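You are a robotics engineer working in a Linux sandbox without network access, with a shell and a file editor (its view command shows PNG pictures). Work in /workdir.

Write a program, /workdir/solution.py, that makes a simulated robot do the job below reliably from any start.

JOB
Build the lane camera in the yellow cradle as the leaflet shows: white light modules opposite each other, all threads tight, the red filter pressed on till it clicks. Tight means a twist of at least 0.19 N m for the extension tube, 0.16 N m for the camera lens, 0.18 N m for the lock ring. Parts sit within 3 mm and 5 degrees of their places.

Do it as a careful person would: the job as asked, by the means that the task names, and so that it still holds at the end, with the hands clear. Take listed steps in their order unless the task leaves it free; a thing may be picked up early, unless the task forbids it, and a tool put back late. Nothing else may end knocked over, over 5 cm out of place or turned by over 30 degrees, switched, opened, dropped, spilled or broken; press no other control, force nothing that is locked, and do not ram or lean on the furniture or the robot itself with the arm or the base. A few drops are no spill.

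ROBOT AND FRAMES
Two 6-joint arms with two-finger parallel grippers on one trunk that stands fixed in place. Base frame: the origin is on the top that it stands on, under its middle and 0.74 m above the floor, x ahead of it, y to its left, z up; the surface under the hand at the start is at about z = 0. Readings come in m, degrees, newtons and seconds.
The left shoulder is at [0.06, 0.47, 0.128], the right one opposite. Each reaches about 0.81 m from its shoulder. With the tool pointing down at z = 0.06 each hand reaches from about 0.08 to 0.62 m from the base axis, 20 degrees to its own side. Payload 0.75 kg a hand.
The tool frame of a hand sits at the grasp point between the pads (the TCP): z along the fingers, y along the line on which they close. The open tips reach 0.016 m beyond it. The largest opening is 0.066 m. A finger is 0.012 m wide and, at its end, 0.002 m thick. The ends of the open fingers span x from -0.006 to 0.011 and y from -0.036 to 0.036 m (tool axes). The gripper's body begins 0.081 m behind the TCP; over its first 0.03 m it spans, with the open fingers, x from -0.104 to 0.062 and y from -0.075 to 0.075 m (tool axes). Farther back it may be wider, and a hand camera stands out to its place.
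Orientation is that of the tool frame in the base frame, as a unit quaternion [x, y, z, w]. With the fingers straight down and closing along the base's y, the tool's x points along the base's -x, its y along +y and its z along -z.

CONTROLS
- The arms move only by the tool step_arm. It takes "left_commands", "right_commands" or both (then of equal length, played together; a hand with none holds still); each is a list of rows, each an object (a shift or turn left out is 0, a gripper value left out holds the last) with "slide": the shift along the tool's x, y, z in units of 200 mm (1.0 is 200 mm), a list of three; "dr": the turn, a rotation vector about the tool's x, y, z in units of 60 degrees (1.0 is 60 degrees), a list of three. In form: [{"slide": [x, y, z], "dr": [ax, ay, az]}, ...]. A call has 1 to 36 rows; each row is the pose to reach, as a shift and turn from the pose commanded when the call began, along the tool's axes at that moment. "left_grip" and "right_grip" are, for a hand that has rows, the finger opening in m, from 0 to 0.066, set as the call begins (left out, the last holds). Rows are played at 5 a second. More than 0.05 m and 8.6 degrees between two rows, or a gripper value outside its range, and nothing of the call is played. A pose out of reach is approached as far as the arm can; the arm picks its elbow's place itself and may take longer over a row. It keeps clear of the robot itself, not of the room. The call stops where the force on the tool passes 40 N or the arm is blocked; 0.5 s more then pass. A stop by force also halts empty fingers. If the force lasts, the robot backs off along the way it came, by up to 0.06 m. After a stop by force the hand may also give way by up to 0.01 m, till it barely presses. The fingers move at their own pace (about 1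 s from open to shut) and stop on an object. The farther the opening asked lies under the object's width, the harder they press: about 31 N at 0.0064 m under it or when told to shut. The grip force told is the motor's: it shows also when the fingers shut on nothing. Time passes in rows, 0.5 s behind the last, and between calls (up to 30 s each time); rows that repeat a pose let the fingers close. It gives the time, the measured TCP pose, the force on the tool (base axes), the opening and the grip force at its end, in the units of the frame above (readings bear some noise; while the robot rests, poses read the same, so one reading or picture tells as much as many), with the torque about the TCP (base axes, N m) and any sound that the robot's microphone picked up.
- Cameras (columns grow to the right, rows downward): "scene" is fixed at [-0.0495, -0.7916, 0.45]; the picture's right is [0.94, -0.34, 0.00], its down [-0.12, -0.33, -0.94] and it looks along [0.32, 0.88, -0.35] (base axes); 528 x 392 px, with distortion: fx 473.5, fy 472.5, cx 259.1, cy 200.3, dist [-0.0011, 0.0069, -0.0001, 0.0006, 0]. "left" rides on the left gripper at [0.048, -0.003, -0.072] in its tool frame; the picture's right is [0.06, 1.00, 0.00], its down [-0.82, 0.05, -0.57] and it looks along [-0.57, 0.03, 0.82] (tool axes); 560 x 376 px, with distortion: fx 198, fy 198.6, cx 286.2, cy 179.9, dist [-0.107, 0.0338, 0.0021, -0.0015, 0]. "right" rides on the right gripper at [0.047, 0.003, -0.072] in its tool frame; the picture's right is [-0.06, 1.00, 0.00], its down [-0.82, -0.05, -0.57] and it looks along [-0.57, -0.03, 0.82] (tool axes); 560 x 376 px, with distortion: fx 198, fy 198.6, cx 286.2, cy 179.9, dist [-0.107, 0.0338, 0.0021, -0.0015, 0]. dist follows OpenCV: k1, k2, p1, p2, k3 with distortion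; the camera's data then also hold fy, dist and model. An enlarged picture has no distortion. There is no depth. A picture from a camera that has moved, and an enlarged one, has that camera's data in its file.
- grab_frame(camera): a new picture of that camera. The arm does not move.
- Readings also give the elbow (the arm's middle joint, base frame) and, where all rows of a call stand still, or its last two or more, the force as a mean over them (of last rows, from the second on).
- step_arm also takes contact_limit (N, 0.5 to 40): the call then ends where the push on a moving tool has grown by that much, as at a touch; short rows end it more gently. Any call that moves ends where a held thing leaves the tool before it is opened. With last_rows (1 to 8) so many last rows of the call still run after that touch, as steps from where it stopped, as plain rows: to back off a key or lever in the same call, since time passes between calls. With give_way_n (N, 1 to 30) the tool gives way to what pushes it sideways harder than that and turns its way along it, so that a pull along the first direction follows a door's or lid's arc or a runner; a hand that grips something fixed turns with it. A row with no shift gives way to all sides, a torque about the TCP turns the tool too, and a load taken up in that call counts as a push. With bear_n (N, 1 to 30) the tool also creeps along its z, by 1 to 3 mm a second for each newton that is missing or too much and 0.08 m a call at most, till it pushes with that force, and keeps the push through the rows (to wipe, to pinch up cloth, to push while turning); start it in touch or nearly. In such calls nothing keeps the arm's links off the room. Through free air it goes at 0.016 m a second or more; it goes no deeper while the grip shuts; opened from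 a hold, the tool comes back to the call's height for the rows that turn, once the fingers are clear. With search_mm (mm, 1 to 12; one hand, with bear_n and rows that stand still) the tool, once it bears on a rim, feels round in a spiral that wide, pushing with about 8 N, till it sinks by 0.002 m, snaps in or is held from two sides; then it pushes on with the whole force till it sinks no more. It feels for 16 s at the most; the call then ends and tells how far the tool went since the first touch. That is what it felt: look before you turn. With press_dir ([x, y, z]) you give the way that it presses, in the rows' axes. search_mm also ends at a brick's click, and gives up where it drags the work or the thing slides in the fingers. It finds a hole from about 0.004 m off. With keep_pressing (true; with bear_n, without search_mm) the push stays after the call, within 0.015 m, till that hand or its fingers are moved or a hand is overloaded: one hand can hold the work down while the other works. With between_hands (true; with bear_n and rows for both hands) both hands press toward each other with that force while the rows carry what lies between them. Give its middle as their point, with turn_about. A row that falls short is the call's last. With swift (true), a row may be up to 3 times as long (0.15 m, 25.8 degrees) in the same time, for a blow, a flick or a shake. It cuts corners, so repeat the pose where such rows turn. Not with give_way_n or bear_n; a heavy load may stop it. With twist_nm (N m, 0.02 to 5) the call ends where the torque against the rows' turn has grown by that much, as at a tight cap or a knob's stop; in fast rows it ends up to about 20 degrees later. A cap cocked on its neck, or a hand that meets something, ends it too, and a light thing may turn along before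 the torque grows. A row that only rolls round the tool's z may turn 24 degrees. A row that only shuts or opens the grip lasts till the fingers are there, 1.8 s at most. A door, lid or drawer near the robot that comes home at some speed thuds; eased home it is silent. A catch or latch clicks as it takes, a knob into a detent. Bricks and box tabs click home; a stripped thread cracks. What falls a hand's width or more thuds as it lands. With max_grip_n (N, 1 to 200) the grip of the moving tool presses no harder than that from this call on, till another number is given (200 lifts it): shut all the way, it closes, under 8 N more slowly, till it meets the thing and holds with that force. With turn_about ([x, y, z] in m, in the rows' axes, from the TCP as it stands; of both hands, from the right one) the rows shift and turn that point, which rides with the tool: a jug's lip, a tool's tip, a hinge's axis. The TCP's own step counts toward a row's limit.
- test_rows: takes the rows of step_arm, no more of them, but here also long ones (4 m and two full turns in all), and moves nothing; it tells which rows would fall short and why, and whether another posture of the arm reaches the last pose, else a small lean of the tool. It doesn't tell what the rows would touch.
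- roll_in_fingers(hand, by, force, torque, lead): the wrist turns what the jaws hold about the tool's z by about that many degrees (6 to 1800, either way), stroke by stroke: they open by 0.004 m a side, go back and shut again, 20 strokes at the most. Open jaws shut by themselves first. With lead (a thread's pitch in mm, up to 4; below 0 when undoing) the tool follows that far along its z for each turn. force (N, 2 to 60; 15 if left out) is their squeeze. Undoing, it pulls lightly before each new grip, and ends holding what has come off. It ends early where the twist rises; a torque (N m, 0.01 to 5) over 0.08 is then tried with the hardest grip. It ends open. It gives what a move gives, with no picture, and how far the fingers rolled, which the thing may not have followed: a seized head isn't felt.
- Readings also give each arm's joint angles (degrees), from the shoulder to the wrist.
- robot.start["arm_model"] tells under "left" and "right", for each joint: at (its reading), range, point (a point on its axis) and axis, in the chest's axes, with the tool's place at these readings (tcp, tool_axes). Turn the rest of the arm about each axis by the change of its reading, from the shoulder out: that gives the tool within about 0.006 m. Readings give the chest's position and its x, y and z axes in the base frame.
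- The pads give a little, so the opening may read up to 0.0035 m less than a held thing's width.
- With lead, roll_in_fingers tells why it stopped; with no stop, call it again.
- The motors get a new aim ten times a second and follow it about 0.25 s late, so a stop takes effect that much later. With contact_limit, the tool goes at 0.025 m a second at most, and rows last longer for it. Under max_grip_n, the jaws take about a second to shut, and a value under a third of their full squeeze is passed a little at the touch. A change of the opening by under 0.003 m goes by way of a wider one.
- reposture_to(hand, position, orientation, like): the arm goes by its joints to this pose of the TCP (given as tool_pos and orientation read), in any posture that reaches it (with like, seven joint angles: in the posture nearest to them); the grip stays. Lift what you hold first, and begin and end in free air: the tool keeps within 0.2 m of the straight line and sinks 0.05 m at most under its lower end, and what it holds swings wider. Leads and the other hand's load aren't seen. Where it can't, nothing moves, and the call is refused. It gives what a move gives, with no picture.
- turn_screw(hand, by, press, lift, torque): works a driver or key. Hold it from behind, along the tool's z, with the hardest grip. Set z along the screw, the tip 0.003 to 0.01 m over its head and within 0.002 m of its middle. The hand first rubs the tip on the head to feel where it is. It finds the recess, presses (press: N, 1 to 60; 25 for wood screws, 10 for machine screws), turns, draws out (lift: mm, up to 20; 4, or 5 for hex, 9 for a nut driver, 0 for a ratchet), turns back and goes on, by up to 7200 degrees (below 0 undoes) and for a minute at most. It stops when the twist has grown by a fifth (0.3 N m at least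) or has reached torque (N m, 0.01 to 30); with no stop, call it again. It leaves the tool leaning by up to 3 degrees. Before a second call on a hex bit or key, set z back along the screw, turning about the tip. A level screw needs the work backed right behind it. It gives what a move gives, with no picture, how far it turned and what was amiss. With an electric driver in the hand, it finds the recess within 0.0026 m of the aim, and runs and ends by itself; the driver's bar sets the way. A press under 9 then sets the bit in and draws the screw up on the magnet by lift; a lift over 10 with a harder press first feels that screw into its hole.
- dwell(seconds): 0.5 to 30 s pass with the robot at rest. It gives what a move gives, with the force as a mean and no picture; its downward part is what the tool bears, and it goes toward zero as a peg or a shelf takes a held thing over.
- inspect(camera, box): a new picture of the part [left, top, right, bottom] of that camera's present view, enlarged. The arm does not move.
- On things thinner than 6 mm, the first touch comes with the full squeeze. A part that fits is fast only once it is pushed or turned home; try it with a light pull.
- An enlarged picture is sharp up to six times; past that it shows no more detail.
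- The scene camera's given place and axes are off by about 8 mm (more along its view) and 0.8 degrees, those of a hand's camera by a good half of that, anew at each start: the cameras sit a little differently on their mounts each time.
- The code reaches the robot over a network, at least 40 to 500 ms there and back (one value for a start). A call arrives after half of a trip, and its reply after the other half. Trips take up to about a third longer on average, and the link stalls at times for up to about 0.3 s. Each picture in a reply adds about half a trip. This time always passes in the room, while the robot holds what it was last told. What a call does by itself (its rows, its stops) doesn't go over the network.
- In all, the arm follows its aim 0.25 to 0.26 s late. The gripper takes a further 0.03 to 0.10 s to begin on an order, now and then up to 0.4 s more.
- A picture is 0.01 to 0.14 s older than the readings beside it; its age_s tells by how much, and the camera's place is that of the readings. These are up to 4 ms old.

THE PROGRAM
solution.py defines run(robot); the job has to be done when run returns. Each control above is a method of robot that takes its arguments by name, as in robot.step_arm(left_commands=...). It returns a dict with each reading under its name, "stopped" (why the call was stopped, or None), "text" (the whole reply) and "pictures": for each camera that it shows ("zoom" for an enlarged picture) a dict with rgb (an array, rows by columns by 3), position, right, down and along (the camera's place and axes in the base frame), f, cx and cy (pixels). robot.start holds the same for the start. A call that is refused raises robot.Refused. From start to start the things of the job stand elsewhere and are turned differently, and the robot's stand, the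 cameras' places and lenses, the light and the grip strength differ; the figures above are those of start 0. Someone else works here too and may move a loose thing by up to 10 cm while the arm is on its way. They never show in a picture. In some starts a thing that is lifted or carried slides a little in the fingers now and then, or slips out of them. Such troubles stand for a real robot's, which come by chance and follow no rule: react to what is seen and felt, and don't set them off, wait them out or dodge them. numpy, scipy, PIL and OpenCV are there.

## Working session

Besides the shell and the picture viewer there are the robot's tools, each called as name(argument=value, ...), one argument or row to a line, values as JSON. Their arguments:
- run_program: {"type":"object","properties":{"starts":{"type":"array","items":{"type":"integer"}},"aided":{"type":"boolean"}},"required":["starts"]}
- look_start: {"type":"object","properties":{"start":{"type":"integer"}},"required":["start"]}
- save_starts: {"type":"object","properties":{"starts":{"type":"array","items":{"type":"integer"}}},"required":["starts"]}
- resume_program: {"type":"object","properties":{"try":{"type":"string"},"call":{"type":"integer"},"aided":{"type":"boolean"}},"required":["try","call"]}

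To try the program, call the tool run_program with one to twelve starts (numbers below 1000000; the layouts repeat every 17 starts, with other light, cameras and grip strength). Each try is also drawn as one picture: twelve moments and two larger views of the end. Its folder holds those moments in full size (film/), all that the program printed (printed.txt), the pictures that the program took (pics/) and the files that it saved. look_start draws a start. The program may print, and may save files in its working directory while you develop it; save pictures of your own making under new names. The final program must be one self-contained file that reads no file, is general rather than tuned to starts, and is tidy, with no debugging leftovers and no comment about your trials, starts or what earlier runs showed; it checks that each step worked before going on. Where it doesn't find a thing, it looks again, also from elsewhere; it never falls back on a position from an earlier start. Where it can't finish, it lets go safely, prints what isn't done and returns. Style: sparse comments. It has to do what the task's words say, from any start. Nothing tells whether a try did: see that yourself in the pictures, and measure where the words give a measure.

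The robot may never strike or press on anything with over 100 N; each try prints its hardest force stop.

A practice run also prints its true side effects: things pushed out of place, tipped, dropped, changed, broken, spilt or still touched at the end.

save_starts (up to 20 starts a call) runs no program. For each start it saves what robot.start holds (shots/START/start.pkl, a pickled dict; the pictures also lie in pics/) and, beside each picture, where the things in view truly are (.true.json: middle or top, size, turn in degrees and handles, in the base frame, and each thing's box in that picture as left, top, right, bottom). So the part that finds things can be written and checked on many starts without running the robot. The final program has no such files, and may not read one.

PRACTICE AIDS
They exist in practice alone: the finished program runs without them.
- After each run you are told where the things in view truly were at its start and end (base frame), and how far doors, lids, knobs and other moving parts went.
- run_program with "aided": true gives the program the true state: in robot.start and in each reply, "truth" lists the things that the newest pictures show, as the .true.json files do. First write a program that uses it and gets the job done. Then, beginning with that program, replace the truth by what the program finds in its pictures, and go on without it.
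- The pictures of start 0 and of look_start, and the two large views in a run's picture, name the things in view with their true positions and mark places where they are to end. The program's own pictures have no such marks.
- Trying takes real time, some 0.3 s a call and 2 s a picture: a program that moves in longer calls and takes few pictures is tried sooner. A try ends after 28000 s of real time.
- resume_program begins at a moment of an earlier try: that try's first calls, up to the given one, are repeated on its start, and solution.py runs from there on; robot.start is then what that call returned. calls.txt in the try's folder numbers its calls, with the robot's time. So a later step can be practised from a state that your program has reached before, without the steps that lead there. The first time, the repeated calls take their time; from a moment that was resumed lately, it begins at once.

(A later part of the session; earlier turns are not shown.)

View /workdir/tmp/a.png

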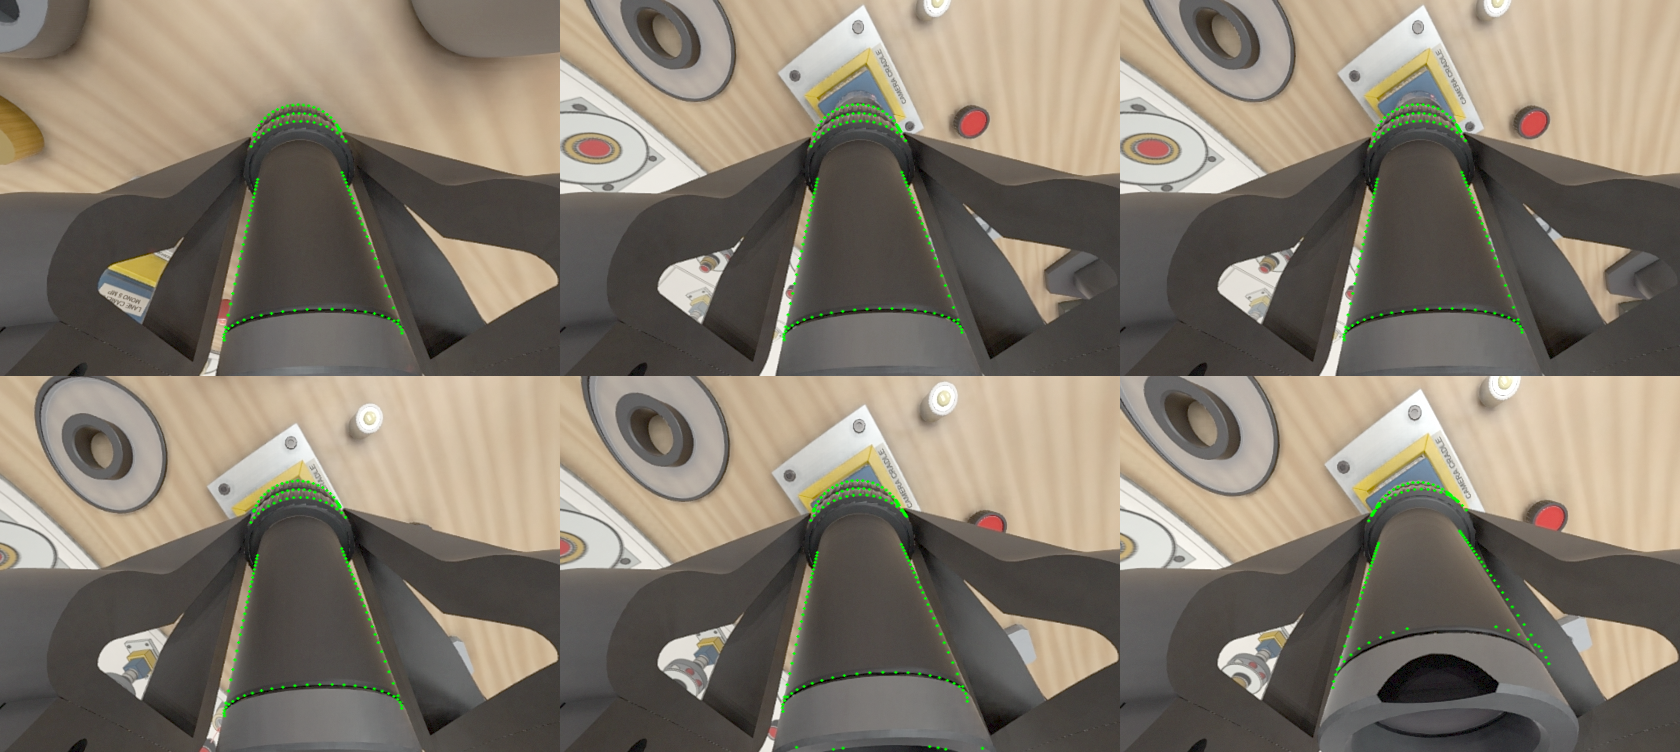

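```bash
cd /workdir; grep -l "left the tool\|slipped" runs/*/log.txt runs/*/printed.txt 2>/dev/null; grep -h "!!!!" runs/01[78]*/log.txt | cut -c1-150; echo; grep -n "FIT_PART housing" -A75 runs/018_start5/log.txt | cut -c1-200
```

```text
runs/013_start7/printed.txt
!!!! fit_part Impossible('no hand reaches the place of the camera body')
!!!! pick Retry('the red light module is not where it was')
!!!! pick Retry('stopped in row 4 (right hand): the force on the tool passed its limit at 47 N (the readings are from after the stop); the commanded p
!!!! pick Retry('stopped in row 4 (right hand): the force on the tool passed its limit at 42 N (the readings are from after the stop); the commanded p
!!!! pick Retry('stopped in row 1 (right hand): the force on the tool passed its limit at 46 N (the readings are from after the stop); the commanded p
!!!! pick Retry('stopped in row 4 (right hand): the force on the tool passed its limit at 46 N (the readings are from after the stop); the commanded p
!!!! pick Retry('stopped in row 4 (right hand): the force on the tool passed its limit at 46 N (the readings are from after the stop); the commanded p
!!!! pick Retry('stopped in row 4 (right hand): the force on the tool passed its limit at 46 N (the readings are from after the stop); the commanded p
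!!!! pick Retry('stopped in row 4 (right hand): the force on the tool passed its limit at 46 N (the readings are from after the stop); the commanded p
!!!! pick Retry('stopped in row 4 (right hand): the force on the tool passed its limit at 52 N (the readings are from after the stop); the commanded p
!!!! pick Retry('the fingers did not close on the camera lens')
!!!! pick Retry('the fingers did not close on the camera lens')
!!!! pick Retry('the fingers did not close on the camera lens')
!!!! pick Retry('the fingers did not close on the camera lens')
!!!! pick Retry('the fingers did not close on the camera lens')
!!!! pick Retry('the fingers did not close on the camera lens')
!!!! pick Retry('the fingers did not close on the camera lens')
!!!! pick Retry('the fingers did not close on the camera lens')
!!!! pick Retry('the extension tube is not where it was')
!!!! insert Retry('the camera lens does not go in')
!!!! fit_part Retry('no camera lens is to be seen')
!!!! screw Retry('the camera lens does not stand in its thread')
!!!! pick Retry('the camera lens is not where it was')
!!!! fit_part Retry('no camera lens is to be seen')
!!!! fit_part Retry('no camera lens is to be seen')
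!!!! fit_part Retry('no camera lens is to be seen')
!!!! fit_part Retry('no camera lens is to be seen')
!!!! confirm Retry('the red light module sits askew')
!!!! pick Retry('the red light module is not where it was')
!!!! confirm Retry('the white light module sits askew')
!!!! insert Retry('the red light module has shifted in the fingers')
!!!! set_down Retry('stopped in row 8 (right hand): the arm was blocked (hand on something outside); the commanded pose is now the measured one')
!!!! set_down Retry('stopped in row 7 (right hand): the arm was blocked; the commanded pose is now the measured one')
!!!! insert Retry('the red light module does not go in')
!!!! insert Retry('the red light module does not go in')
!!!! insert Retry('the red light module does not go in')
!!!! insert Retry('the red light module does not go in')
!!!! insert Retry('the red light module does not go in')

210:t=554 c262 FIT_PART housing
211-t=554 c262 PICK housing[141.9 -52.3  -0.1] left cost0.1 yaw285 pitch0
212-  look 87 l housing 0.79 [ 0.5  0.2 -0.1 -0.1 -0.1]; cradle 0.82  TRUE [0.142, -0.053] z0.0 yaw-91 tilt0
213-    settle x1 [-0.6  1.3 -7.8  0.9  0.2 -0.2]
214-  look 88 l housing 0.77 [ 0.1 -0.1 -0.1 -0.1 -0. ]; cradle 0.80  TRUE [0.142, -0.053] z0.0 yaw-91 tilt0
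215-    settle x1 [-0.1  0.2 -0.1  0.  -0.1 -0.1]
216-  look 89 l housing 0.76 [-0.1  0.  -0.  -0.1 -0. ]; cradle 0.83  TRUE [0.142, -0.053] z0.0 yaw-91 tilt0
217-    settle x1 [-0.2 -0.2  1.6  0.  -0.2 -0.2]
218-    c272 t=575 {'max_grip_n': 200, 'left_grip': 0.0} F=[-0.7, -1.4, 3.1] Tz=-0.01 w=0.0441 g=22.6 j6=7.1  
219-  look 90 l housing 0.77 [-0.1 -0.1  0.   0.1 -0.2]; cradle 0.80  TRUE [0.142, -0.051] z0.009 yaw-91 tilt1
220-t=576 c274 INSERT left  
221-  look 91 l housing 0.77; lens 0.80 
222-  look 92 l housing 0.80 [-0.1  0.1  0.1  0.1 -0.1]; lens 0.78 [ 0. -0. -0.  0.  0.]  TRUE [0.261, 0.033] z0.187 yaw-76 tilt1
223-    settle x1 [ 1.9  0.9  1.7  0.3 -0.3  0.3]
224-  look 93 l housing 0.79 [-0.  0.  0. -0.  0.]; lens 0.94 [ 0. -0. -0.  0.  0.]  TRUE [0.259, 0.028] z0.166 yaw-76 tilt0
225-    settle x1 [-0.3  0.3  0.9 -0.1  0.1  0. ]
226-  look 94 l housing 0.78 [-0.  0.  0. -0.  0.]; lens 0.91 [-0. -0. -0.  0.  0.]  TRUE [0.261, 0.029] z0.162 yaw-76 tilt0
227-    settle x0 [-0.3  0.1  0.8 -0.   0.1 -0. ]
228-    misfit [ 0.4 59.2  0.1]
229-    c282 t=593 {'contact_limit': 5} F=[1.3, -2.7, -0.8] Tz=-0.01 w=0.0441 g=23.2 j6=6.4  
230-    misfit [ 1.1 52.2  0.5]
231-    c283 t=598 {'contact_limit': 7} F=[-1.6, 1.5, -0.8] Tz=-0.04 w=0.0441 g=22.8 j6=6.2 stopped in row 19 (left hand): the force on the tool changed by as muc 
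232-    misfit [1.  1.8 0.9]
233-  look 95 l housing 0.82 [ 0.2 -0.  -0.2  0.1  0.2]; lens 0.87 [-0.1  0.3  0.2 -0.  -0. ]; cradle 0.99  TRUE [0.261, 0.03] z0.104 yaw-76 tilt0
234-    misfit [0.6 0.2 0.7]
235-t=601 c285 CONFIRM left housing[261.   30.9 104.3] 
236-    misfit [0.6 0.2 0.7]
237-  look 96 l housing 0.82 [-0.  -0.  -0.  -0.1  0. ]; lens 0.85 [-0.   0.1  0.1 -0.  -0.1]; cradle 0.98  TRUE [0.261, 0.03] z0.104 yaw-76 tilt0
238-    misfit [0.6 0.  0.7]
239-t=602 c287 FIT_PART white
240-t=602 c287 PICK white[475.  376.9   0.9] left cost0.0 yaw345 pitch0
241-  look 97 l white 0.96 [ 0.2 -0.6  0.3  0.   0.1]  TRUE [0.472, 0.375] z0.0 yaw84 tilt0
242-    settle x1 [1.2 1.  0.1 0.3 0.3 0.2]
243-  look 98 l white 0.98 [-0.6  0.3 -0.1  0.  -0. ]  TRUE [0.472, 0.375] z0.0 yaw84 tilt0
244-    settle x1 [-0.9  0.9  0.2 -0.3 -0.  -0.2]
245-  look 99 l white 0.98 [-0.1 -0.1 -0.  -0.  -0. ]  TRUE [0.472, 0.375] z0.0 yaw84 tilt0
246-    settle x3 [ 0.7 -0.1 -0.5  0.3 -0.3  0.1]
247-    c299 t=626 {'max_grip_n': 200, 'left_grip': 0.0} F=[0.7, 0.3, 4.6] Tz=0.0 w=0.0185 g=22.7 j6=-1.6  
248-  look 100 l white 0.95 [ 0.3  0.1  0.1  0.1 -0. ]  TRUE [0.473, 0.376] z0.016 yaw85 tilt0
249-t=628 c301 INSERT left  1
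250-  look 101 l cradle 0.89; housing 0.73; lens 0.88; white 0.65 
251-  look 102 l white 0.85 [-0.4  0.   0.6 -0.  -0.7]; housing 0.77 [ 0.1  0.1  0.  -0.  -0. ]; cradle 0.95; lens 0.86  TRUE [0.249, 0.068] z0.137 yaw24 tilt2
252-    settle x1 [-1.2  0.1 -4.6  0.6  0.2 -0.2]
253-  look 103 l white 0.84 [-0.   0.   0.1  0.1 -0. ]; housing 0.79 [-0.  0.  0. -0.  0.]; cradle 0.90; lens 0.84  TRUE [0.252, 0.067] z0.128 yaw24 tilt1
254-    settle x2 [ 0.6  0.4  1.   0.  -0.1  0.3]
255-  look 104 l white 0.86 [ 0.  0. -0. -0. -0.]; housing 0.78 [ 0. -0.  0. -0.  0.]; cradle 0.88; lens 0.88  TRUE [0.251, 0.067] z0.119 yaw24 tilt0
256-    settle x2 [ 0.2 -0.4  0.2 -0.3  0.1 -0.1]
257-    misfit [ 0.5 11.5  0.3]
258-    c312 t=652 {'contact_limit': 5} F=[-1.3, 0.0, 4.5] Tz=0.01 w=0.0185 g=23.0 j6=-10.4  
259-    misfit [ 0.9 -0.3  0.1]
260-    c313 t=653 {'contact_limit': 7} F=[-0.4, 3.0, 14.4] Tz=0.01 w=0.0185 g=22.5 j6=-10.4  
261-    misfit [ 0.7 -0.7  0.6]
262-    c314 t=654 {'contact_limit': 7} F=[-2.4, 4.9, 19.5] Tz=0.01 w=0.0185 g=23.1 j6=-10.4  
263-    misfit [ 0.8 -1.3  1. ]
264-    c315 t=656 {'contact_limit': 7} F=[-1.5, 2.7, 20.0] Tz=-0.01 w=0.0186 g=22.4 j6=-10.4  
265-    misfit [ 1.8 -3.7  1.4]
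266-    c316 t=657 {'contact_limit': 7} F=[-1.9, 2.6, 22.7] Tz=-0.03 w=0.0185 g=22.7 j6=-10.4  
267-  look 105 l white 0.79 [-0.8  0.  -1.5 -0.  -2.1]; housing 0.71 [-0.  -0.1 -0.  -0.1 -0. ]; cradle 0.88; lens 0.77  TRUE [0.252, 0.067] z0.107 yaw24 tilt2
268-    misfit [ 2.6 -2.2  3.6]
269-    misfit [ 2.6 -2.2  3.6]
270-    LENIENT False
271-    misfit [ 2.6 -2.2  3.6]
272-  look 106 l white 0.79 [-0.3  0.   0.1 -0.  -0.4]; housing 0.83 [-0.  0. -0. -0.  0.]; cradle 0.89; lens 0.81  TRUE [0.251, 0.069] z0.11 yaw24 tilt0
273-    settle x2 [-1.8  0.1 -0.2  0.1  0.1 -0.3]
274-  look 107 l white 0.81 [ 1.7 -0.  -1.4  0.1  2.3]; housing 0.81 [-0. -0.  0. -0.  0.]; cradle 0.95; lens 0.84  TRUE [0.253, 0.069] z0.121 yaw24 tilt2
275-    settle x4 [0.  0.1 0.2 0.1 0.1 0.2]
276-    misfit [ 0.1 11.5  0.1]
277-    c327 t=676 {'contact_limit': 5} F=[-0.9, 0.5, -1.7] Tz=-0.04 w=0.0185 g=22.9 j6=-10.5 stopped in row 10 (left hand): the force on the tool changed by as muc 
278-    misfit [0.9 0.1 0.2]
279-  look 108 l white 0.77 [-0.8  0.   0.4 -0.  -1.4]; housing 0.85 [-0.  0. -0.  0.  0.]; cradle 0.89; lens 0.82  TRUE [0.251, 0.069] z0.108 yaw24 tilt0
280-    misfit [0.2 0.  1. ]
281-t=679 c329 CONFIRM left white[251.5  68.3 109.4] 1
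282-    misfit [0.2 0.  1. ]
283-  look 109 l white 0.87 [-0.2  0.2  0.4  0.7 -0. ]; housing 0.76 [-0. -0. -0.  0.  0.]; cradle 0.96; lens 0.85  TRUE [0.251, 0.068] z0.108 yaw24 tilt0
284-    misfit [0.3 0.4 0.5]
285-t=681 c331 FIT_PART white
```

```bash
cd /workdir; grep -n "FIT_PART cover" -A175 runs/018_start5/log.txt | cut -c1-200
```

```text
547:t=1101 c565 FIT_PART cover
548-t=1101 c565 PICK cover[ 338.5 -100.8   -0.4] right cost0.2 yaw75 pitch0
549-  look 183 r cover 0.90 [-0.3  0.2 -0.  -0.   0.1]  TRUE [0.339, -0.101] z0.0 yaw-86 tilt0
550-    settle x1 [-0.4  1.8 -1.3 -0.3  0.3  0.2]
551-  look 184 r cover 0.88 [ 0.1  0.4  0.  -0.   0.1]  TRUE [0.339, -0.101] z0.0 yaw-86 tilt0
552-    settle x1 [-0.3  0.2 -0.8 -0.1 -0.4 -0.2]
553-  look 185 r cover 0.88 [ 0.  -0.2 -0.  -0.   0. ]  TRUE [0.339, -0.101] z0.0 yaw-86 tilt0
554-    settle x2 [ 0.2 -0.4  1.  -0.1  0.2 -0.1]
555-    c576 t=1127 {'max_grip_n': 200, 'right_grip': 0.0} F=[-0.4, -0.5, 4.7] Tz=0.0 w=0.0462 g=22.5 j6=-16.5  
556-  look 186 r cover 0.64 [-0.3  0.1  1.1  0.7  1.6]  TRUE [0.339, -0.102] z0.013 yaw-86 tilt0
557-t=1129 c578 INSERT right  
558-  look 187 r housing 0.34; cover 0.83; lens 0.83; white 0.77; white 0.52; red 0.72; red 0.69 
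559-  look 188 r cover 0.84 [ 0.  -0.  -0.1 -0.2 -0.1]; lens 0.88 [-0. -0.  0. -0.  0.]; housing 0.45; white 0.79; white 0.69; red 0.87; red 0.83  TRUE [0.257, 0.03] z0.178 yaw-26 tilt3
560-    settle x1 [-1.1 -1.2  8.   0.6 -0.3  0. ]
561-  look 189 r cover 0.86 [ 0.  -0.  -0.  -0.1 -0. ]; lens 0.94 [-0.   0.1  0.  -0.   0. ]; housing 0.41; white 0.63; red 0.75  TRUE [0.261, 0.03] z0.16 yaw-26 tilt1
562-    settle x2 [-0.8  0.7 -0.9 -0.1  0.  -0.2]
563-  look 190 r cover 0.83 [ 0. -0.  0. -0. -0.]; lens 0.85 [ 0. -0.  0. -0.  0.]; housing 0.37; white 0.57; red 0.75  TRUE [0.261, 0.029] z0.165 yaw-26 tilt0
564-    settle x5 [-0.4 -0.5  0.5  0.2 -0.1  0.1]
565-    misfit [ 0.5 31.5  0.2]
566-    c592 t=1159 {'contact_limit': 5} F=[2.8, 7.8, 0.9] Tz=0.0 w=0.0462 g=23.3 j6=-61.1  
567-    misfit [ 0.5 17.8  0.3]
568-    c593 t=1161 {'contact_limit': 7} F=[2.4, 6.0, 4.3] Tz=-0.01 w=0.0462 g=22.2 j6=-60.8  
569-    misfit [ 0.4 -0.3  0.6]
570-    c594 t=1163 {'contact_limit': 7} F=[1.6, 4.2, 7.2] Tz=0.03 w=0.0462 g=22.9 j6=-60.8  
571-    misfit [ 0.3 -0.3  1.1]
572-    c595 t=1164 {'contact_limit': 7} F=[0.4, 2.5, 10.1] Tz=0.02 w=0.046 g=22.3 j6=-60.8  
573-    misfit [ 0.4 -0.5  1.7]
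574-    c596 t=1165 {'contact_limit': 7} F=[0.7, 1.2, 12.9] Tz=0.05 w=0.0458 g=22.7 j6=-60.9  
575-  look 191 r cover 0.90 [-0.1  0.2 -0.5 -1.1  1.1]; lens 0.90 [ 0.1  0.   0.  -0.  -0. ]; housing 0.59; white 0.40; white 0.47; red 0.40; red 0.39  TRUE [0.26, 0.03] z0.132 yaw-27 tilt0
576-    misfit [ 0.7 -0.6  0.9]
577-t=1169 c598 CONFIRM right cover[260.   29.4 131.9] 
578-    misfit [ 0.7 -0.6  0.9]
579-  look 192 r cover 0.92 [-1.  -0.2  0.1 -0.4  0.7]; lens 0.90 [-0.1  0.   0.  -0.   0. ]; housing 0.48; white 0.39; white 0.52; red 0.39; red 0.65  TRUE [0.259, 0.03] z0.132 yaw-27 tilt0
580-    misfit [ 0.7 -0.5  0.1]
581-t=1170 c600 FIT_PART ring
582-t=1170 c600 PICK ring[ 96.3 116.1  -0. ] left cost0.2 yaw270 pitch0
583-  look 193 l ring 0.83 [ 0.1 -0.7  0.  -0.2 -0. ]  TRUE [0.096, 0.115] z0.0 yaw-22 tilt0
584-    settle x1 [-0.3  1.7  1.5 -0.2 -0.2 -0.2]
585-  look 194 l ring 0.80 [-0.1 -0.1 -0.  -0.1 -0. ]  TRUE [0.096, 0.115] z0.0 yaw-22 tilt0
586-    settle x1 [ 0.1  0.1 -0.6  0.3 -0.  -0.1]
587-  look 195 l ring 0.77 [-0.1 -0.  -0.  -0.  -0. ]  TRUE [0.096, 0.115] z0.0 yaw-22 tilt0
588-    settle x1 [ 0.6 -0.2  0.4  0.2 -0.2  0.2]
589-    c610 t=1196 {'max_grip_n': 200, 'left_grip': 0.0} F=[0.4, 0.1, 8.1] Tz=-0.01 w=0.043 g=23.1 j6=-5.0  
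590-  look 196 l ring 0.72 [-0.2 -0.   0.5 -0.1 -1.1]  TRUE [0.097, 0.116] z0.017 yaw-22 tilt0
591-t=1198 c612 INSERT left  
592-  look 197 l cradle 0.86; cover 0.88; lens 0.76; ring 0.72; red 0.70; red 0.66 
593-  look 198 l ring 0.78 [-0.   0.  -0.1  0.1 -0.3]; lens 0.92 [ 0.2  0.1 -0.  -0.  -0. ]; housing 0.49; cover 0.93; white 0.51; red 0.75; red 0.59; red 0.76; red 0.53  TRUE [0.26, 0.034] z0.188 yaw
594-    settle x1 [ 2.   3.4  5.5 -0.4 -0.5 -0.1]
595-  look 199 l ring 0.74 [-0.2 -0.   0.2  0.1 -0.6]; lens 0.90 [ 0.   0.1 -0.   0.  -0. ]; housing 0.40; cover 0.95; white 0.43; red 0.61; red 0.74; red 0.54  TRUE [0.258, 0.027] z0.164 yaw9 tilt1
596-    settle x1 [-0.  -0.   0.1  0.  -0.3  0.2]
597-  look 200 l ring 0.75 [-0.   0.   0.1  0.  -0.1]; lens 0.92 [ 0.   0.1 -0.   0.  -0. ]; housing 0.36; cover 0.94; white 0.47; red 0.68; red 0.76; red 0.56  TRUE [0.26, 0.03] z0.164 yaw8 tilt1
598-    settle x0 [-0.1  0.1  0.2  0.2 -0.1  0.1]
599-    misfit [ 0.2 16.8  0.2]
600-    c620 t=1216 {'contact_limit': 5} F=[1.3, -4.1, -2.2] Tz=-0.02 w=0.0425 g=23.4 j6=6.3  
601-    misfit [0.1 2.5 0.3]
602-    c621 t=1218 {'contact_limit': 7} F=[0.3, -0.9, 0.7] Tz=-0.06 w=0.0424 g=22.9 j6=6.1  
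603-    misfit [0.8 2.3 0.7]
604-    c622 t=1219 {'contact_limit': 7} F=[0.1, 0.3, -0.3] Tz=-0.03 w=0.0424 g=22.5 j6=6.1 stopped in row 2 (left hand): the force on the tool changed by as much 
605-    misfit [0.6 2.2 1. ]
606-  look 201 l ring 0.64 [ 0.7  0.  -0.  -0.3 -2.5]; lens 0.92 [ 0.  0. -0. -0. -0.]; housing 0.36; cover 0.94; white 0.44; red 0.52; red 0.65; red 0.54  TRUE [0.26, 0.03] z0.15 yaw9 tilt0
607-    misfit [0.2 2.3 3.4]
608-t=1219 c623 SCREW left ring[259.7  30.3 149.7] 
609-  look 202 l ring 0.70 [ 0.1  0.1  0.2  0.3 -0.3]; lens 0.92 [ 0.  0. -0. -0. -0.]; housing 0.37; cover 0.94; white 0.39; red 0.51; red 0.64; red 0.55; red 0.51  TRUE [0.26, 0.03] z0.15 yaw9 tilt0
610-    misfit [0.3 2.6 3.3]
611-    settle x1 [ 0.3  0.3 -0.3  0.1  0.2 -0.1]
612-    c627 t=1228 {'max_grip_n': 15, 'left_grip': 0.0} F=[-0.5, 2.8, 1.5] Tz=0.03 w=0.0428 g=13.9 j6=6.5  
613-    c628 t=1232 {'twist_nm': 0.08} F=[0.2, 0.3, 3.8] Tz=0.07 w=0.0428 g=13.1 j6=-147.7  
614-    settle x2 [-0.3 -0.5  0.9 -0.   0.1  0.1]
615-    c633 t=1243 {'max_grip_n': 15, 'left_grip': 0.0} F=[-1.1, 1.6, 2.2] Tz=-0.05 w=0.0423 g=12.9 j6=151.6  
616-    c634 t=1252 {'twist_nm': 0.08} F=[-1.0, 2.6, -0.8] Tz=0.05 w=0.0423 g=12.2 j6=-147.5  
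617-    settle x2 [-0.9  0.4 -0.3 -0.2 -0.2  0. ]
618-    c639 t=1263 {'max_grip_n': 15, 'left_grip': 0.0} F=[0.1, -1.6, 3.4] Tz=0.01 w=0.0424 g=13.5 j6=152.5  
619-    c640 t=1270 {'twist_nm': 0.08} F=[0.2, -1.7, 2.4] Tz=0.02 w=0.0424 g=13.0 j6=-147.5  
620-    settle x2 [ 0.1 -0.7 -0.9  0.  -0.2  0.3]
621-    c645 t=1282 {'max_grip_n': 15, 'left_grip': 0.0} F=[0.8, 0.4, 1.8] Tz=-0.01 w=0.0422 g=13.3 j6=152.2  
622-    c646 t=1288 {'twist_nm': 0.08} F=[-0.7, 0.4, 1.0] Tz=0.03 w=0.0423 g=13.6 j6=-147.5  
623-    settle x2 [ 0.5 -0.4 -0.1  0.1  0.1  0.2]
624-    c651 t=1299 {'max_grip_n': 15, 'left_grip': 0.0} F=[-0.8, 0.5, 1.9] Tz=0.02 w=0.042 g=13.6 j6=152.5  
625-    c652 t=1301 {'twist_nm': 0.08} F=[0.6, -0.2, 0.7] Tz=-0.11 w=0.042 g=13.6 j6=126.8 stopped in row 3 (left hand): the torque grew by the amount asked; the 
626-    settle x2 [ 1.   0.1 -0.8  0.3 -0.  -0. ]
627-    c656 t=1308 {'max_grip_n': 200, 'left_grip': 0.0} F=[-1.3, 1.3, 3.0] Tz=-0.01 w=0.0422 g=23.0 j6=128.0  
628-    c657 t=1313 {'twist_nm': 0.243} F=[0.7, -0.8, 0.3] Tz=-0.01 w=0.0422 g=22.7 j6=113.8 stopped in row 9 (left hand): the torque grew by the amount asked; the 
629-    settle x0 [ 0.5  0.1 -0.3  0.4  0.  -0. ]
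630-    c659 t=1317 {'max_grip_n': 200, 'left_grip': 0.0} F=[-0.6, 0.5, 1.6] Tz=0.02 w=0.0421 g=22.7 j6=114.0  
631-    c660 t=1318 {'twist_nm': 0.243} F=[0.6, 0.6, 0.3] Tz=-0.1 w=0.0421 g=23.0 j6=112.2 stopped in row 4 (left hand): the torque grew by the amount asked; the 
632-TURNED 1094.8992570490377
633-    c662 t=1322 {'max_grip_n': 200, 'left_grip': 0.0} F=[-0.6, 0.6, -0.4] Tz=0.0 w=0.0416 g=22.7 j6=112.7  
634-    c663 t=1325 {'twist_nm': 0.3} F=[-0.3, 0.3, 0.5] Tz=-0.08 w=0.0416 g=23.5 j6=101.1 stopped in row 9 (left hand): the torque grew by the amount asked; the 
635-    c665 t=1329 {'max_grip_n': 200, 'left_grip': 0.0} F=[-0.4, 1.0, -0.4] Tz=0.0 w=0.0419 g=23.0 j6=101.6  
636-    c666 t=1332 {'twist_nm': 0.36} F=[-0.2, -0.5, 0.1] Tz=-0.08 w=0.0416 g=22.6 j6=88.3 stopped in row 10 (left hand): the torque grew by the amount asked; th 
637-    c668 t=1336 {'max_grip_n': 200, 'left_grip': 0.0} F=[-1.4, 1.0, 0.1] Tz=0.01 w=0.0419 g=23.4 j6=88.7  
638-    c669 t=1338 {'twist_nm': 0.45} F=[0.4, -1.4, 0.0] Tz=-0.03 w=0.0422 g=22.8 j6=83.5 stopped in row 5 (left hand): the torque grew by the amount asked; the 
639-    c671 t=1342 {'max_grip_n': 200, 'left_grip': 0.0} F=[0.5, -0.5, 0.2] Tz=0.01 w=0.0418 g=22.4 j6=83.8  
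640-    c672 t=1346 {'twist_nm': 0.6} F=[-0.1, -0.3, -0.6] Tz=-0.02 w=0.0419 g=22.9 j6=76.2 stopped in row 7 (left hand): the torque grew by the amount asked; the 
641-t=1347 c673 CONFIRM left ring[259.8  30.4 150. ] 
642-    misfit [0. 0. 0.]
643-  look 203 l ring 0.81 [-0.5 -0.1  0.1  0.1 -0.5]; lens 0.98 [-0. -0. -0.  0. -0.]; housing 0.53; cover 0.95  TRUE [0.26, 0.03] z0.147 yaw-32 tilt0
644-    misfit [0.5 0.2 0.5]
645-t=1349 c675 FIT_PART filter
646-t=1349 c675 PICK filter[400.5 372.2   0.5] left cost0.1 yaw345 pitch0
647-  look 204 l filter 0.86 [ 0.6 -0.9  0.3 -0.2  0.1]  TRUE [0.4, 0.371] z0.0 yaw81 tilt0
648-    settle x1 [-0.1  0.   1.2 -0.2  0.3 -0.1]
649-  look 205 l filter 0.83 [-0.2  0.5 -0.   0.1  0.1]  TRUE [0.4, 0.371] z0.0 yaw81 tilt0
650-    settle x1 [-0.5 -1.2 -0.1  0.   0.2  0.1]
651-  look 206 l filter 0.83 [-0.1  0.1 -0.   0.   0.1]  TRUE [0.4, 0.371] z0.0 yaw81 tilt0
652-    settle x1 [-0.4  0.3 -1.4 -0.1  0.1 -0. ]
653-    c684 t=1368 {'max_grip_n': 200, 'left_grip': 0.0} F=[-0.3, 0.8, 3.8] Tz=-0.04 w=0.0301 g=23.2 j6=1.3  
654-  look 207 l filter 0.88 [-0.2  0.   0.5  0.3 -0. ]  TRUE [0.398, 0.37] z0.017 yaw81 tilt0
655-t=1369 c686 INSERT left  
656-  look 208 l cradle 0.88; housing 0.43; cover 0.89; lens 0.87; ring 0.74; filter 0.79; red 0.65; red 0.35 
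657-  look 209 l filter 0.86 [-0.   0.  -0.2  0.2 -0. ]; lens 0.96 [-0.1 -0.  -0.  -0.  -0. ]; housing 0.47; cover 0.94; ring 0.81; white 0.37; red 0.69; red 0.71; red 0.58  TRUE [0.258, 0.028] z0.184
658-    settle x1 [-1.4 -0.8  5.3 -0.7 -0.1 -0.4]
659-  look 210 l filter 0.82 [ 0.  -0.   0.   0.   0.1]; lens 0.96 [ 0. -0. -0. -0. -0.]; housing 0.45; cover 0.94; ring 0.89; white 0.38; red 0.71; red 0.72; red 0.58  TRUE [0.261, 0.031] z0.163 yaw3
660-    settle x2 [-0.   0.2  0.3  0.   0.  -0.3]
661-  look 211 l filter 0.83 [ 0.  -0.  -0.  -0.1  0. ]; lens 0.00 [ 0. -0. -0. -0. -0.]; housing 0.44; cover 0.94; ring 0.84; white 0.37; red 0.70; red 0.72; red 0.57  TRUE [0.26, 0.03] z0.164 yaw36 
662-    settle x0 [ 0.   0.3  0.3 -0.2  0.1 -0.3]
663-    misfit [0.2 8.2 0.2]
664-    c695 t=1391 {'contact_limit': 5} F=[2.4, -3.5, 2.7] Tz=0.01 w=0.03 g=23.3 j6=6.4  ['heard: snap']
665-    misfit [0.3 0.9 0.4]
666-    c696 t=1392 {'contact_limit': 7} F=[1.8, -3.8, 7.2] Tz=-0.05 w=0.03 g=22.7 j6=6.3  
667-    misfit [0.2 0.7 0.9]
668-    c697 t=1393 {'contact_limit': 7} F=[1.7, -2.9, 9.2] Tz=-0.02 w=0.03 g=23.5 j6=6.2  
669-    misfit [0.3 0.6 1.4]
670-    c698 t=1395 {'contact_limit': 7} F=[-0.4, -0.6, 11.9] Tz=-0.06 w=0.03 g=23.4 j6=6.2  
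671-    misfit [0.6 0.6 2.1]
672-    c699 t=1396 {'contact_limit': 7} F=[0.9, -0.1, 15.3] Tz=-0.01 w=0.0303 g=23.0 j6=6.2  
673-  look 212 l filter 0.83 [-0.3 -0.   0.8  0.2  1.7]; lens 0.00 [ 0.  0. -0.  0.  0.]; housing 0.44; cover 0.94; ring 0.89; white 0.43; red 0.50; red 0.73; red 0.55  TRUE [0.26, 0.03] z0.156 yaw36 
674-    misfit [ 0.9 -0.3  1.1]
675-    c701 t=1400 {'bear_n': 4} F=[1.1, 0.5, 6.6] Tz=0.03 w=0.0303 g=22.9 j6=6.2  
676-    misfit [ 0.7 -0.4  0.6]
677-  look 213 l filter 0.82 [-0.   0.  -0.1  0.  -0.5]; lens 0.00 [-0.  0. -0. -0. -0.]; housing 0.36; cover 0.94; ring 0.84; white 0.41; red 0.52; red 0.71; red 0.55  TRUE [0.26, 0.03] z0.156 yaw36 
678-    misfit [ 0.6 -0.2  1.1]
679-    c703 t=1405 {'bear_n': 8} F=[-0.3, -0.6, 8.7] Tz=0.01 w=0.0303 g=23.6 j6=6.2  
680-    misfit [ 0.9 -0.2  1.2]
681-  look 214 l filter 0.83 [-0.3 -0.   0.3  0.2 -0.2]; lens 0.00 [ 0. -0. -0. -0.  0.]; housing 0.40; cover 0.93; ring 0.89; white 0.37; red 0.52; red 0.71; red 0.54  TRUE [0.26, 0.03] z0.156 yaw36 
682-    misfit [ 1.1 -0.6  1.4]
683-    c705 t=1409 {'bear_n': 12} F=[0.8, -0.2, 15.8] Tz=-0.03 w=0.0303 g=23.1 j6=6.1  
684-    misfit [ 1.7 -0.7  1.8]
685-  look 215 l filter 0.84 [-0.1 -0.   0.2 -0.   0.3]; lens 0.00 [ 0. -0. -0.  0.  0.]; housing 0.40; cover 0.93; ring 0.88; white 0.43; red 0.50; red 0.72; red 0.57  TRUE [0.26, 0.03] z0.156 yaw36 
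686-    misfit [ 1.5 -0.9  1.6]
687-    c707 t=1414 {'bear_n': 16} F=[-0.1, 0.6, 17.6] Tz=-0.01 w=0.0303 g=23.1 j6=6.1  
688-    misfit [ 1.8 -1.   2.1]
689-  look 216 l filter 0.83 [-0.   0.   0.1  0.   0.3]; lens 0.00 [-0. -0. -0.  0.  0.]; housing 0.41; cover 0.93; ring 0.87; white 0.40; red 0.45; red 0.72; red 0.54  TRUE [0.26, 0.029] z0.156 yaw36
690-    misfit [ 1.6 -1.1  1.8]
691-    c709 t=1418 {'bear_n': 20} F=[0.0, 1.9, 22.2] Tz=-0.02 w=0.0303 g=22.5 j6=6.1  
692-    misfit [ 2.4 -1.1  2.5]
693-  look 217 l filter 0.81 [ 0.2 -0.  -0.2  0.1  1.1]; lens 0.00 [ 0. -0. -0.  0.  0.]; housing 0.43; cover 0.93; ring 0.89; white 0.42; red 0.43; red 0.69; red 0.55  TRUE [0.261, 0.029] z0.156 yaw3
694-    misfit [ 1.8 -1.   1.5]
695-    c711 t=1423 {'bear_n': 25} F=[0.3, 3.1, 24.7] Tz=-0.07 w=0.0303 g=23.5 j6=5.9  
696-    misfit [ 3.4 -4.8  2. ]
697-  look 218 l filter 0.80 [ 0.1 -0.  -3.4 -0.1  0.1]; lens 0.00 [-0. -0. -0.  0.  0.]; housing 0.41; cover 0.93; ring 0.87; white 0.43; red 0.38; red 0.72; red 0.56  TRUE [0.261, 0.028] z0.156 yaw3
698-    misfit [ 2.4 -1.5  1.9]
699-    c713 t=1427 {'bear_n': 30} F=[-1.9, 4.8, 32.1] Tz=0.03 w=0.0303 g=23.1 j6=6.0  
700-    misfit [ 2.9 -2.3  2.4]
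701-  look 219 l filter 0.81 [ 0.6 -0.  -1.1 -0.   1.2]; lens 0.00 [-0. -0.  0.  0.  0.]; housing 0.39; cover 0.93; ring 0.88; white 0.44; red 0.36; red 0.70; red 0.57  TRUE [0.261, 0.028] z0.156 yaw3
702-    misfit [ 2.  -1.2  1.3]
703-t=1430 c715 CONFIRM left filter[260.9  28.2 154.6] 
704-    misfit [0. 0. 0.]
705-  look 220 l filter 0.83 [ 0.1  0.3  0.5 -0.  -0.1]; lens 0.00 [ 0.   0.1 -0.  -0.   0. ]; housing 0.46; cover 0.94; ring 0.84; white 0.34; white 0.40; red 0.36; red 0.69; red 0.58  TRUE [0.261, 0
706-    misfit [0.2 0.5 0.1]
707-t=1432 c717 FINISH
```

```bash
cd /workdir; cut -c1-260 runs/013_start7/printed.txt | grep -n -B12 -A6 "left the tool\|slipped" | head -70; ls runs/018_start5 | grep -v "^v[0-9]"; grep -h "shifted\|not where" runs/*/printed.txt | sort | uniq -c; for d in runs/018*; do echo $d; grep -E "look [0-9]+ [lr] [a-z]+ 0\.[0-9]+ \[" $d/log.txt | awk -F'[][]' '{split($2,a," "); m=0; for(i=1;i<=3;i++){v=a[i]<0?-a[i]:a[i]; if(v>m)m=v}; if(m>2.5) print}' | cut -c1-150 | head -8; done
```

```text
67-  TRUE [('tube', [0.31, -0.02, 0.067], [0.055, 0.078], 47.0, 0)]
68- look 30 tube_fix l tube 0.00 [0.44 1.27 1.2 ]; body 0.86
69-  rel [-0. -0.  0. -0.  0. -0.]
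70-  TRUE [('tube', [0.31, -0.02, 0.067], [0.055, 0.078], 47.0, 0)]
71-PICK lens [357.81 324.45   0.34] left [330.   0.] 0.07
72- look 31 lens_pick l lens 0.85 [-4.07  1.14  1.23]
73- look 32 lens_pick l lens 0.85 [-0.6   0.27 -0.03]
74- look 33 lens_pick l lens 0.77 [-1.03  0.38 -0.37]
75- look 34 lens_pick l lens 0.70 [ 0.08  0.32 -0.13]
76-  picked: t=467.0 F=[1.2, -0.6, -3.6] tq=[-0.05, -0.05, 0.03] w=0.0408 g=33.1  
77-  local [-0.86 -0.1  24.63] [ 0.    0.01 -1.  ]
78-INSERT 300.0 None
79:  TRAVEL (0.0, 'stopped in row 10 (left hand): the held thing left the tool; the commanded pose is now the measured one')
80- look 35 lens_in l cradle 0.60; body 0.61; tube 0.60
81- look 36 lens_in l lens 0.06 [ 0.  0. -0.]; tube 0.68 [0.68 0.51 0.65]; housing 0.62; cradle 0.56; body 0.68
82- look 37 lens_in l lens 0.21 [-0. -0. -0.]; tube 0.00 [-0.47 -0.88 -0.93]; housing 0.61; cradle 0.93; body 0.80; filter 0.73
83- look 38 lens_in l lens 0.23 [ 0.  0. -0.]; tube 0.00 [-1.17  0.76 -0.06]; housing 0.56; cradle 0.91; body 0.67; red 0.37; filter 0.70
84- look 39 lens_in l lens 0.20 [ 0.  0. -0.]; tube 0.00 [-1.24  0.3   0.41]; housing 0.50; cradle 0.93; body 0.64; red 0.49; filter 0.79
85-  in: t=487.6 F=[-0.2, -1.0, 6.0] tq=[0.09, 0.1, -0.03] w=0.0 g=26.0 [ 1.13  1.37 -8.31  0.44  0.22 21.76] 
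calls.txt
data.pkl
film
film.png
log.txt
map.png
pics
printed.txt
solution.py
world.pkl
      1 Trying again: the camera lens is not where it was
      1 Trying again: the extension tube is not where it was
      1 Trying again: the red light module has shifted in the fingers
      2 Trying again: the red light module is not where it was
runs/018_start1
  look 75 r housing 0.82 [ 0.2  6.4  0.1  0.1 -0.1]  TRUE [0.091, -0.152] z0.0 yaw83 tilt0
runs/018_start10
  look 54 r tube 0.59 [ 0.6 -0.1  8.1 -0.2 -7.1]  TRUE [0.1, 0.075] z0.017 yaw-157 tilt1
runs/018_start16
  look 75 l lens 0.47 [ 0.5 -5.4 -3.1  1.8  1. ]; cradle 0.77  TRUE [0.152, 0.087] z-0.014 yaw33 tilt96
  look 76 l lens 0.62 [0.5 3.1 3.7 0.8 0.5]  TRUE [0.152, 0.087] z-0.014 yaw33 tilt96
  look 89 l lens 0.52 [-3.4  0.1 -0.9 -0.  -5.9]; tube 0.49 [-0.1  0.1  0.   0.  -0. ]; cradle 0.94; body 0.77  TRUE [0.309, 0.025] z0.083 yaw-139 til
  look 94 l lens 0.80 [ 3.1 -0.   0.  -0.2 -1.9]; tube 0.00 [ 0. -0.  0. -0. -0.]; cradle 0.93  TRUE [0.311, 0.028] z0.073 yaw-139 tilt11
  look 95 l lens 0.66 [1.7 0.2 3.4 0.7 4.7]; tube 0.00 [-0. -0. -0. -0.  0.]; cradle 0.94  TRUE [0.311, 0.028] z0.073 yaw-139 tilt11
  look 97 l lens 0.64 [-5.5  0.  -1.5 -0.3 -3.2]; tube 0.00 [-0.  0.  0.  0.  0.]; cradle 0.93; body 0.54  TRUE [0.313, 0.026] z0.075 yaw-139 tilt10
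  look 100 l lens 0.52 [ 4.2  0.1  0.5  2.4 -1.5]; tube 0.00 [-0.  0. -0. -0. -0.]; cradle 0.90  TRUE [0.311, 0.028] z0.072 yaw-139 tilt15
  look 101 l lens 0.60 [3.7 0.5 2.  1.1 7.3]; tube 0.00 [-0.  0. -0.  0. -0.]; cradle 0.90  TRUE [0.311, 0.028] z0.072 yaw-139 tilt15
runs/018_start5
  look 130 r red 0.97 [-1.5  2.8  0.1  0.1  0. ]  TRUE [0.415, -0.273] z0.0 yaw38 tilt0
  look 152 r red 0.97 [-0.5  2.6  0.1  0.1  0.1]  TRUE [0.368, -0.243] z0.0 yaw-78 tilt0
  look 165 r red 0.52 [-4.9 -0.2 -1.2  1.1  0.5]; housing 0.82 [-0.2  0.   0.   0.   0. ]; lens 0.86; white 0.39; red 0.40  TRUE [0.295, 0.018] z0.108
  look 218 l filter 0.80 [ 0.1 -0.  -3.4 -0.1  0.1]; lens 0.00 [-0. -0. -0.  0.  0.]; housing 0.41; cover 0.93; ring 0.87; white 0.43; red 0.38; red 0
runs/018_start8
runs/018_start9
  look 64 r lens 0.65 [-0.2 -0.1 -2.6 -0.  -2.7]  TRUE [0.125, 0.0] z0.011 yaw-75 tilt1
  look 66 r lens 0.57 [-3.9 -0.  -1.4  0.2 -7.6]; tube 0.55 [ 0.1 -0.   0.1  0.   0. ]; cradle 0.93; body 0.68  TRUE [0.313, -0.02] z0.106 yaw-60 tilt
  look 67 r lens 0.56 [ 5.9  0.   4.4 -0.4  3.5]; tube 0.00 [ 0.1  0.  -0.   0.  -0. ]; cradle 0.97  TRUE [0.308, -0.015] z0.072 yaw-59 tilt16
  look 75 r lens 0.66 [ 3.5 -0.4  0.4 -1.3  5.8]; tube 0.00 [ 0. -0. -0.  0. -0.]; cradle 0.95; body 0.87  TRUE [0.316, -0.025] z0.077 yaw-64 tilt4
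  look 76 r lens 0.52 [-1.2 -0.2  2.6 -0.2 -1.6]; tube 0.00 [-0. -0. -0.  0. -0.]; cradle 0.95; body 0.89  TRUE [0.316, -0.025] z0.079 yaw-64 tilt4
  look 79 r lens 0.82 [1.  2.7 0.  2.  0. ]; tube 0.00 [-0. -0.  0. -0.  0.]; cradle 0.97; body 0.87  TRUE [0.31, -0.02] z0.076 yaw-64 tilt0
  look 152 r red 0.57 [-2.7 -0.  -1.1 -0.1  4. ]; housing 0.45 [ 0. -0.  0.  0.  0.]; lens 0.37  TRUE [0.354, -0.021] z0.106 yaw-117 tilt3
  look 153 r red 0.85 [ 2.8  0.   1.5  0.1 -2.1]; housing 0.86 [ 0.  0.  0. -0.  0.]; lens 0.87; white 0.89; white 0.93; red 0.86  TRUE [0.349, -0.021
```

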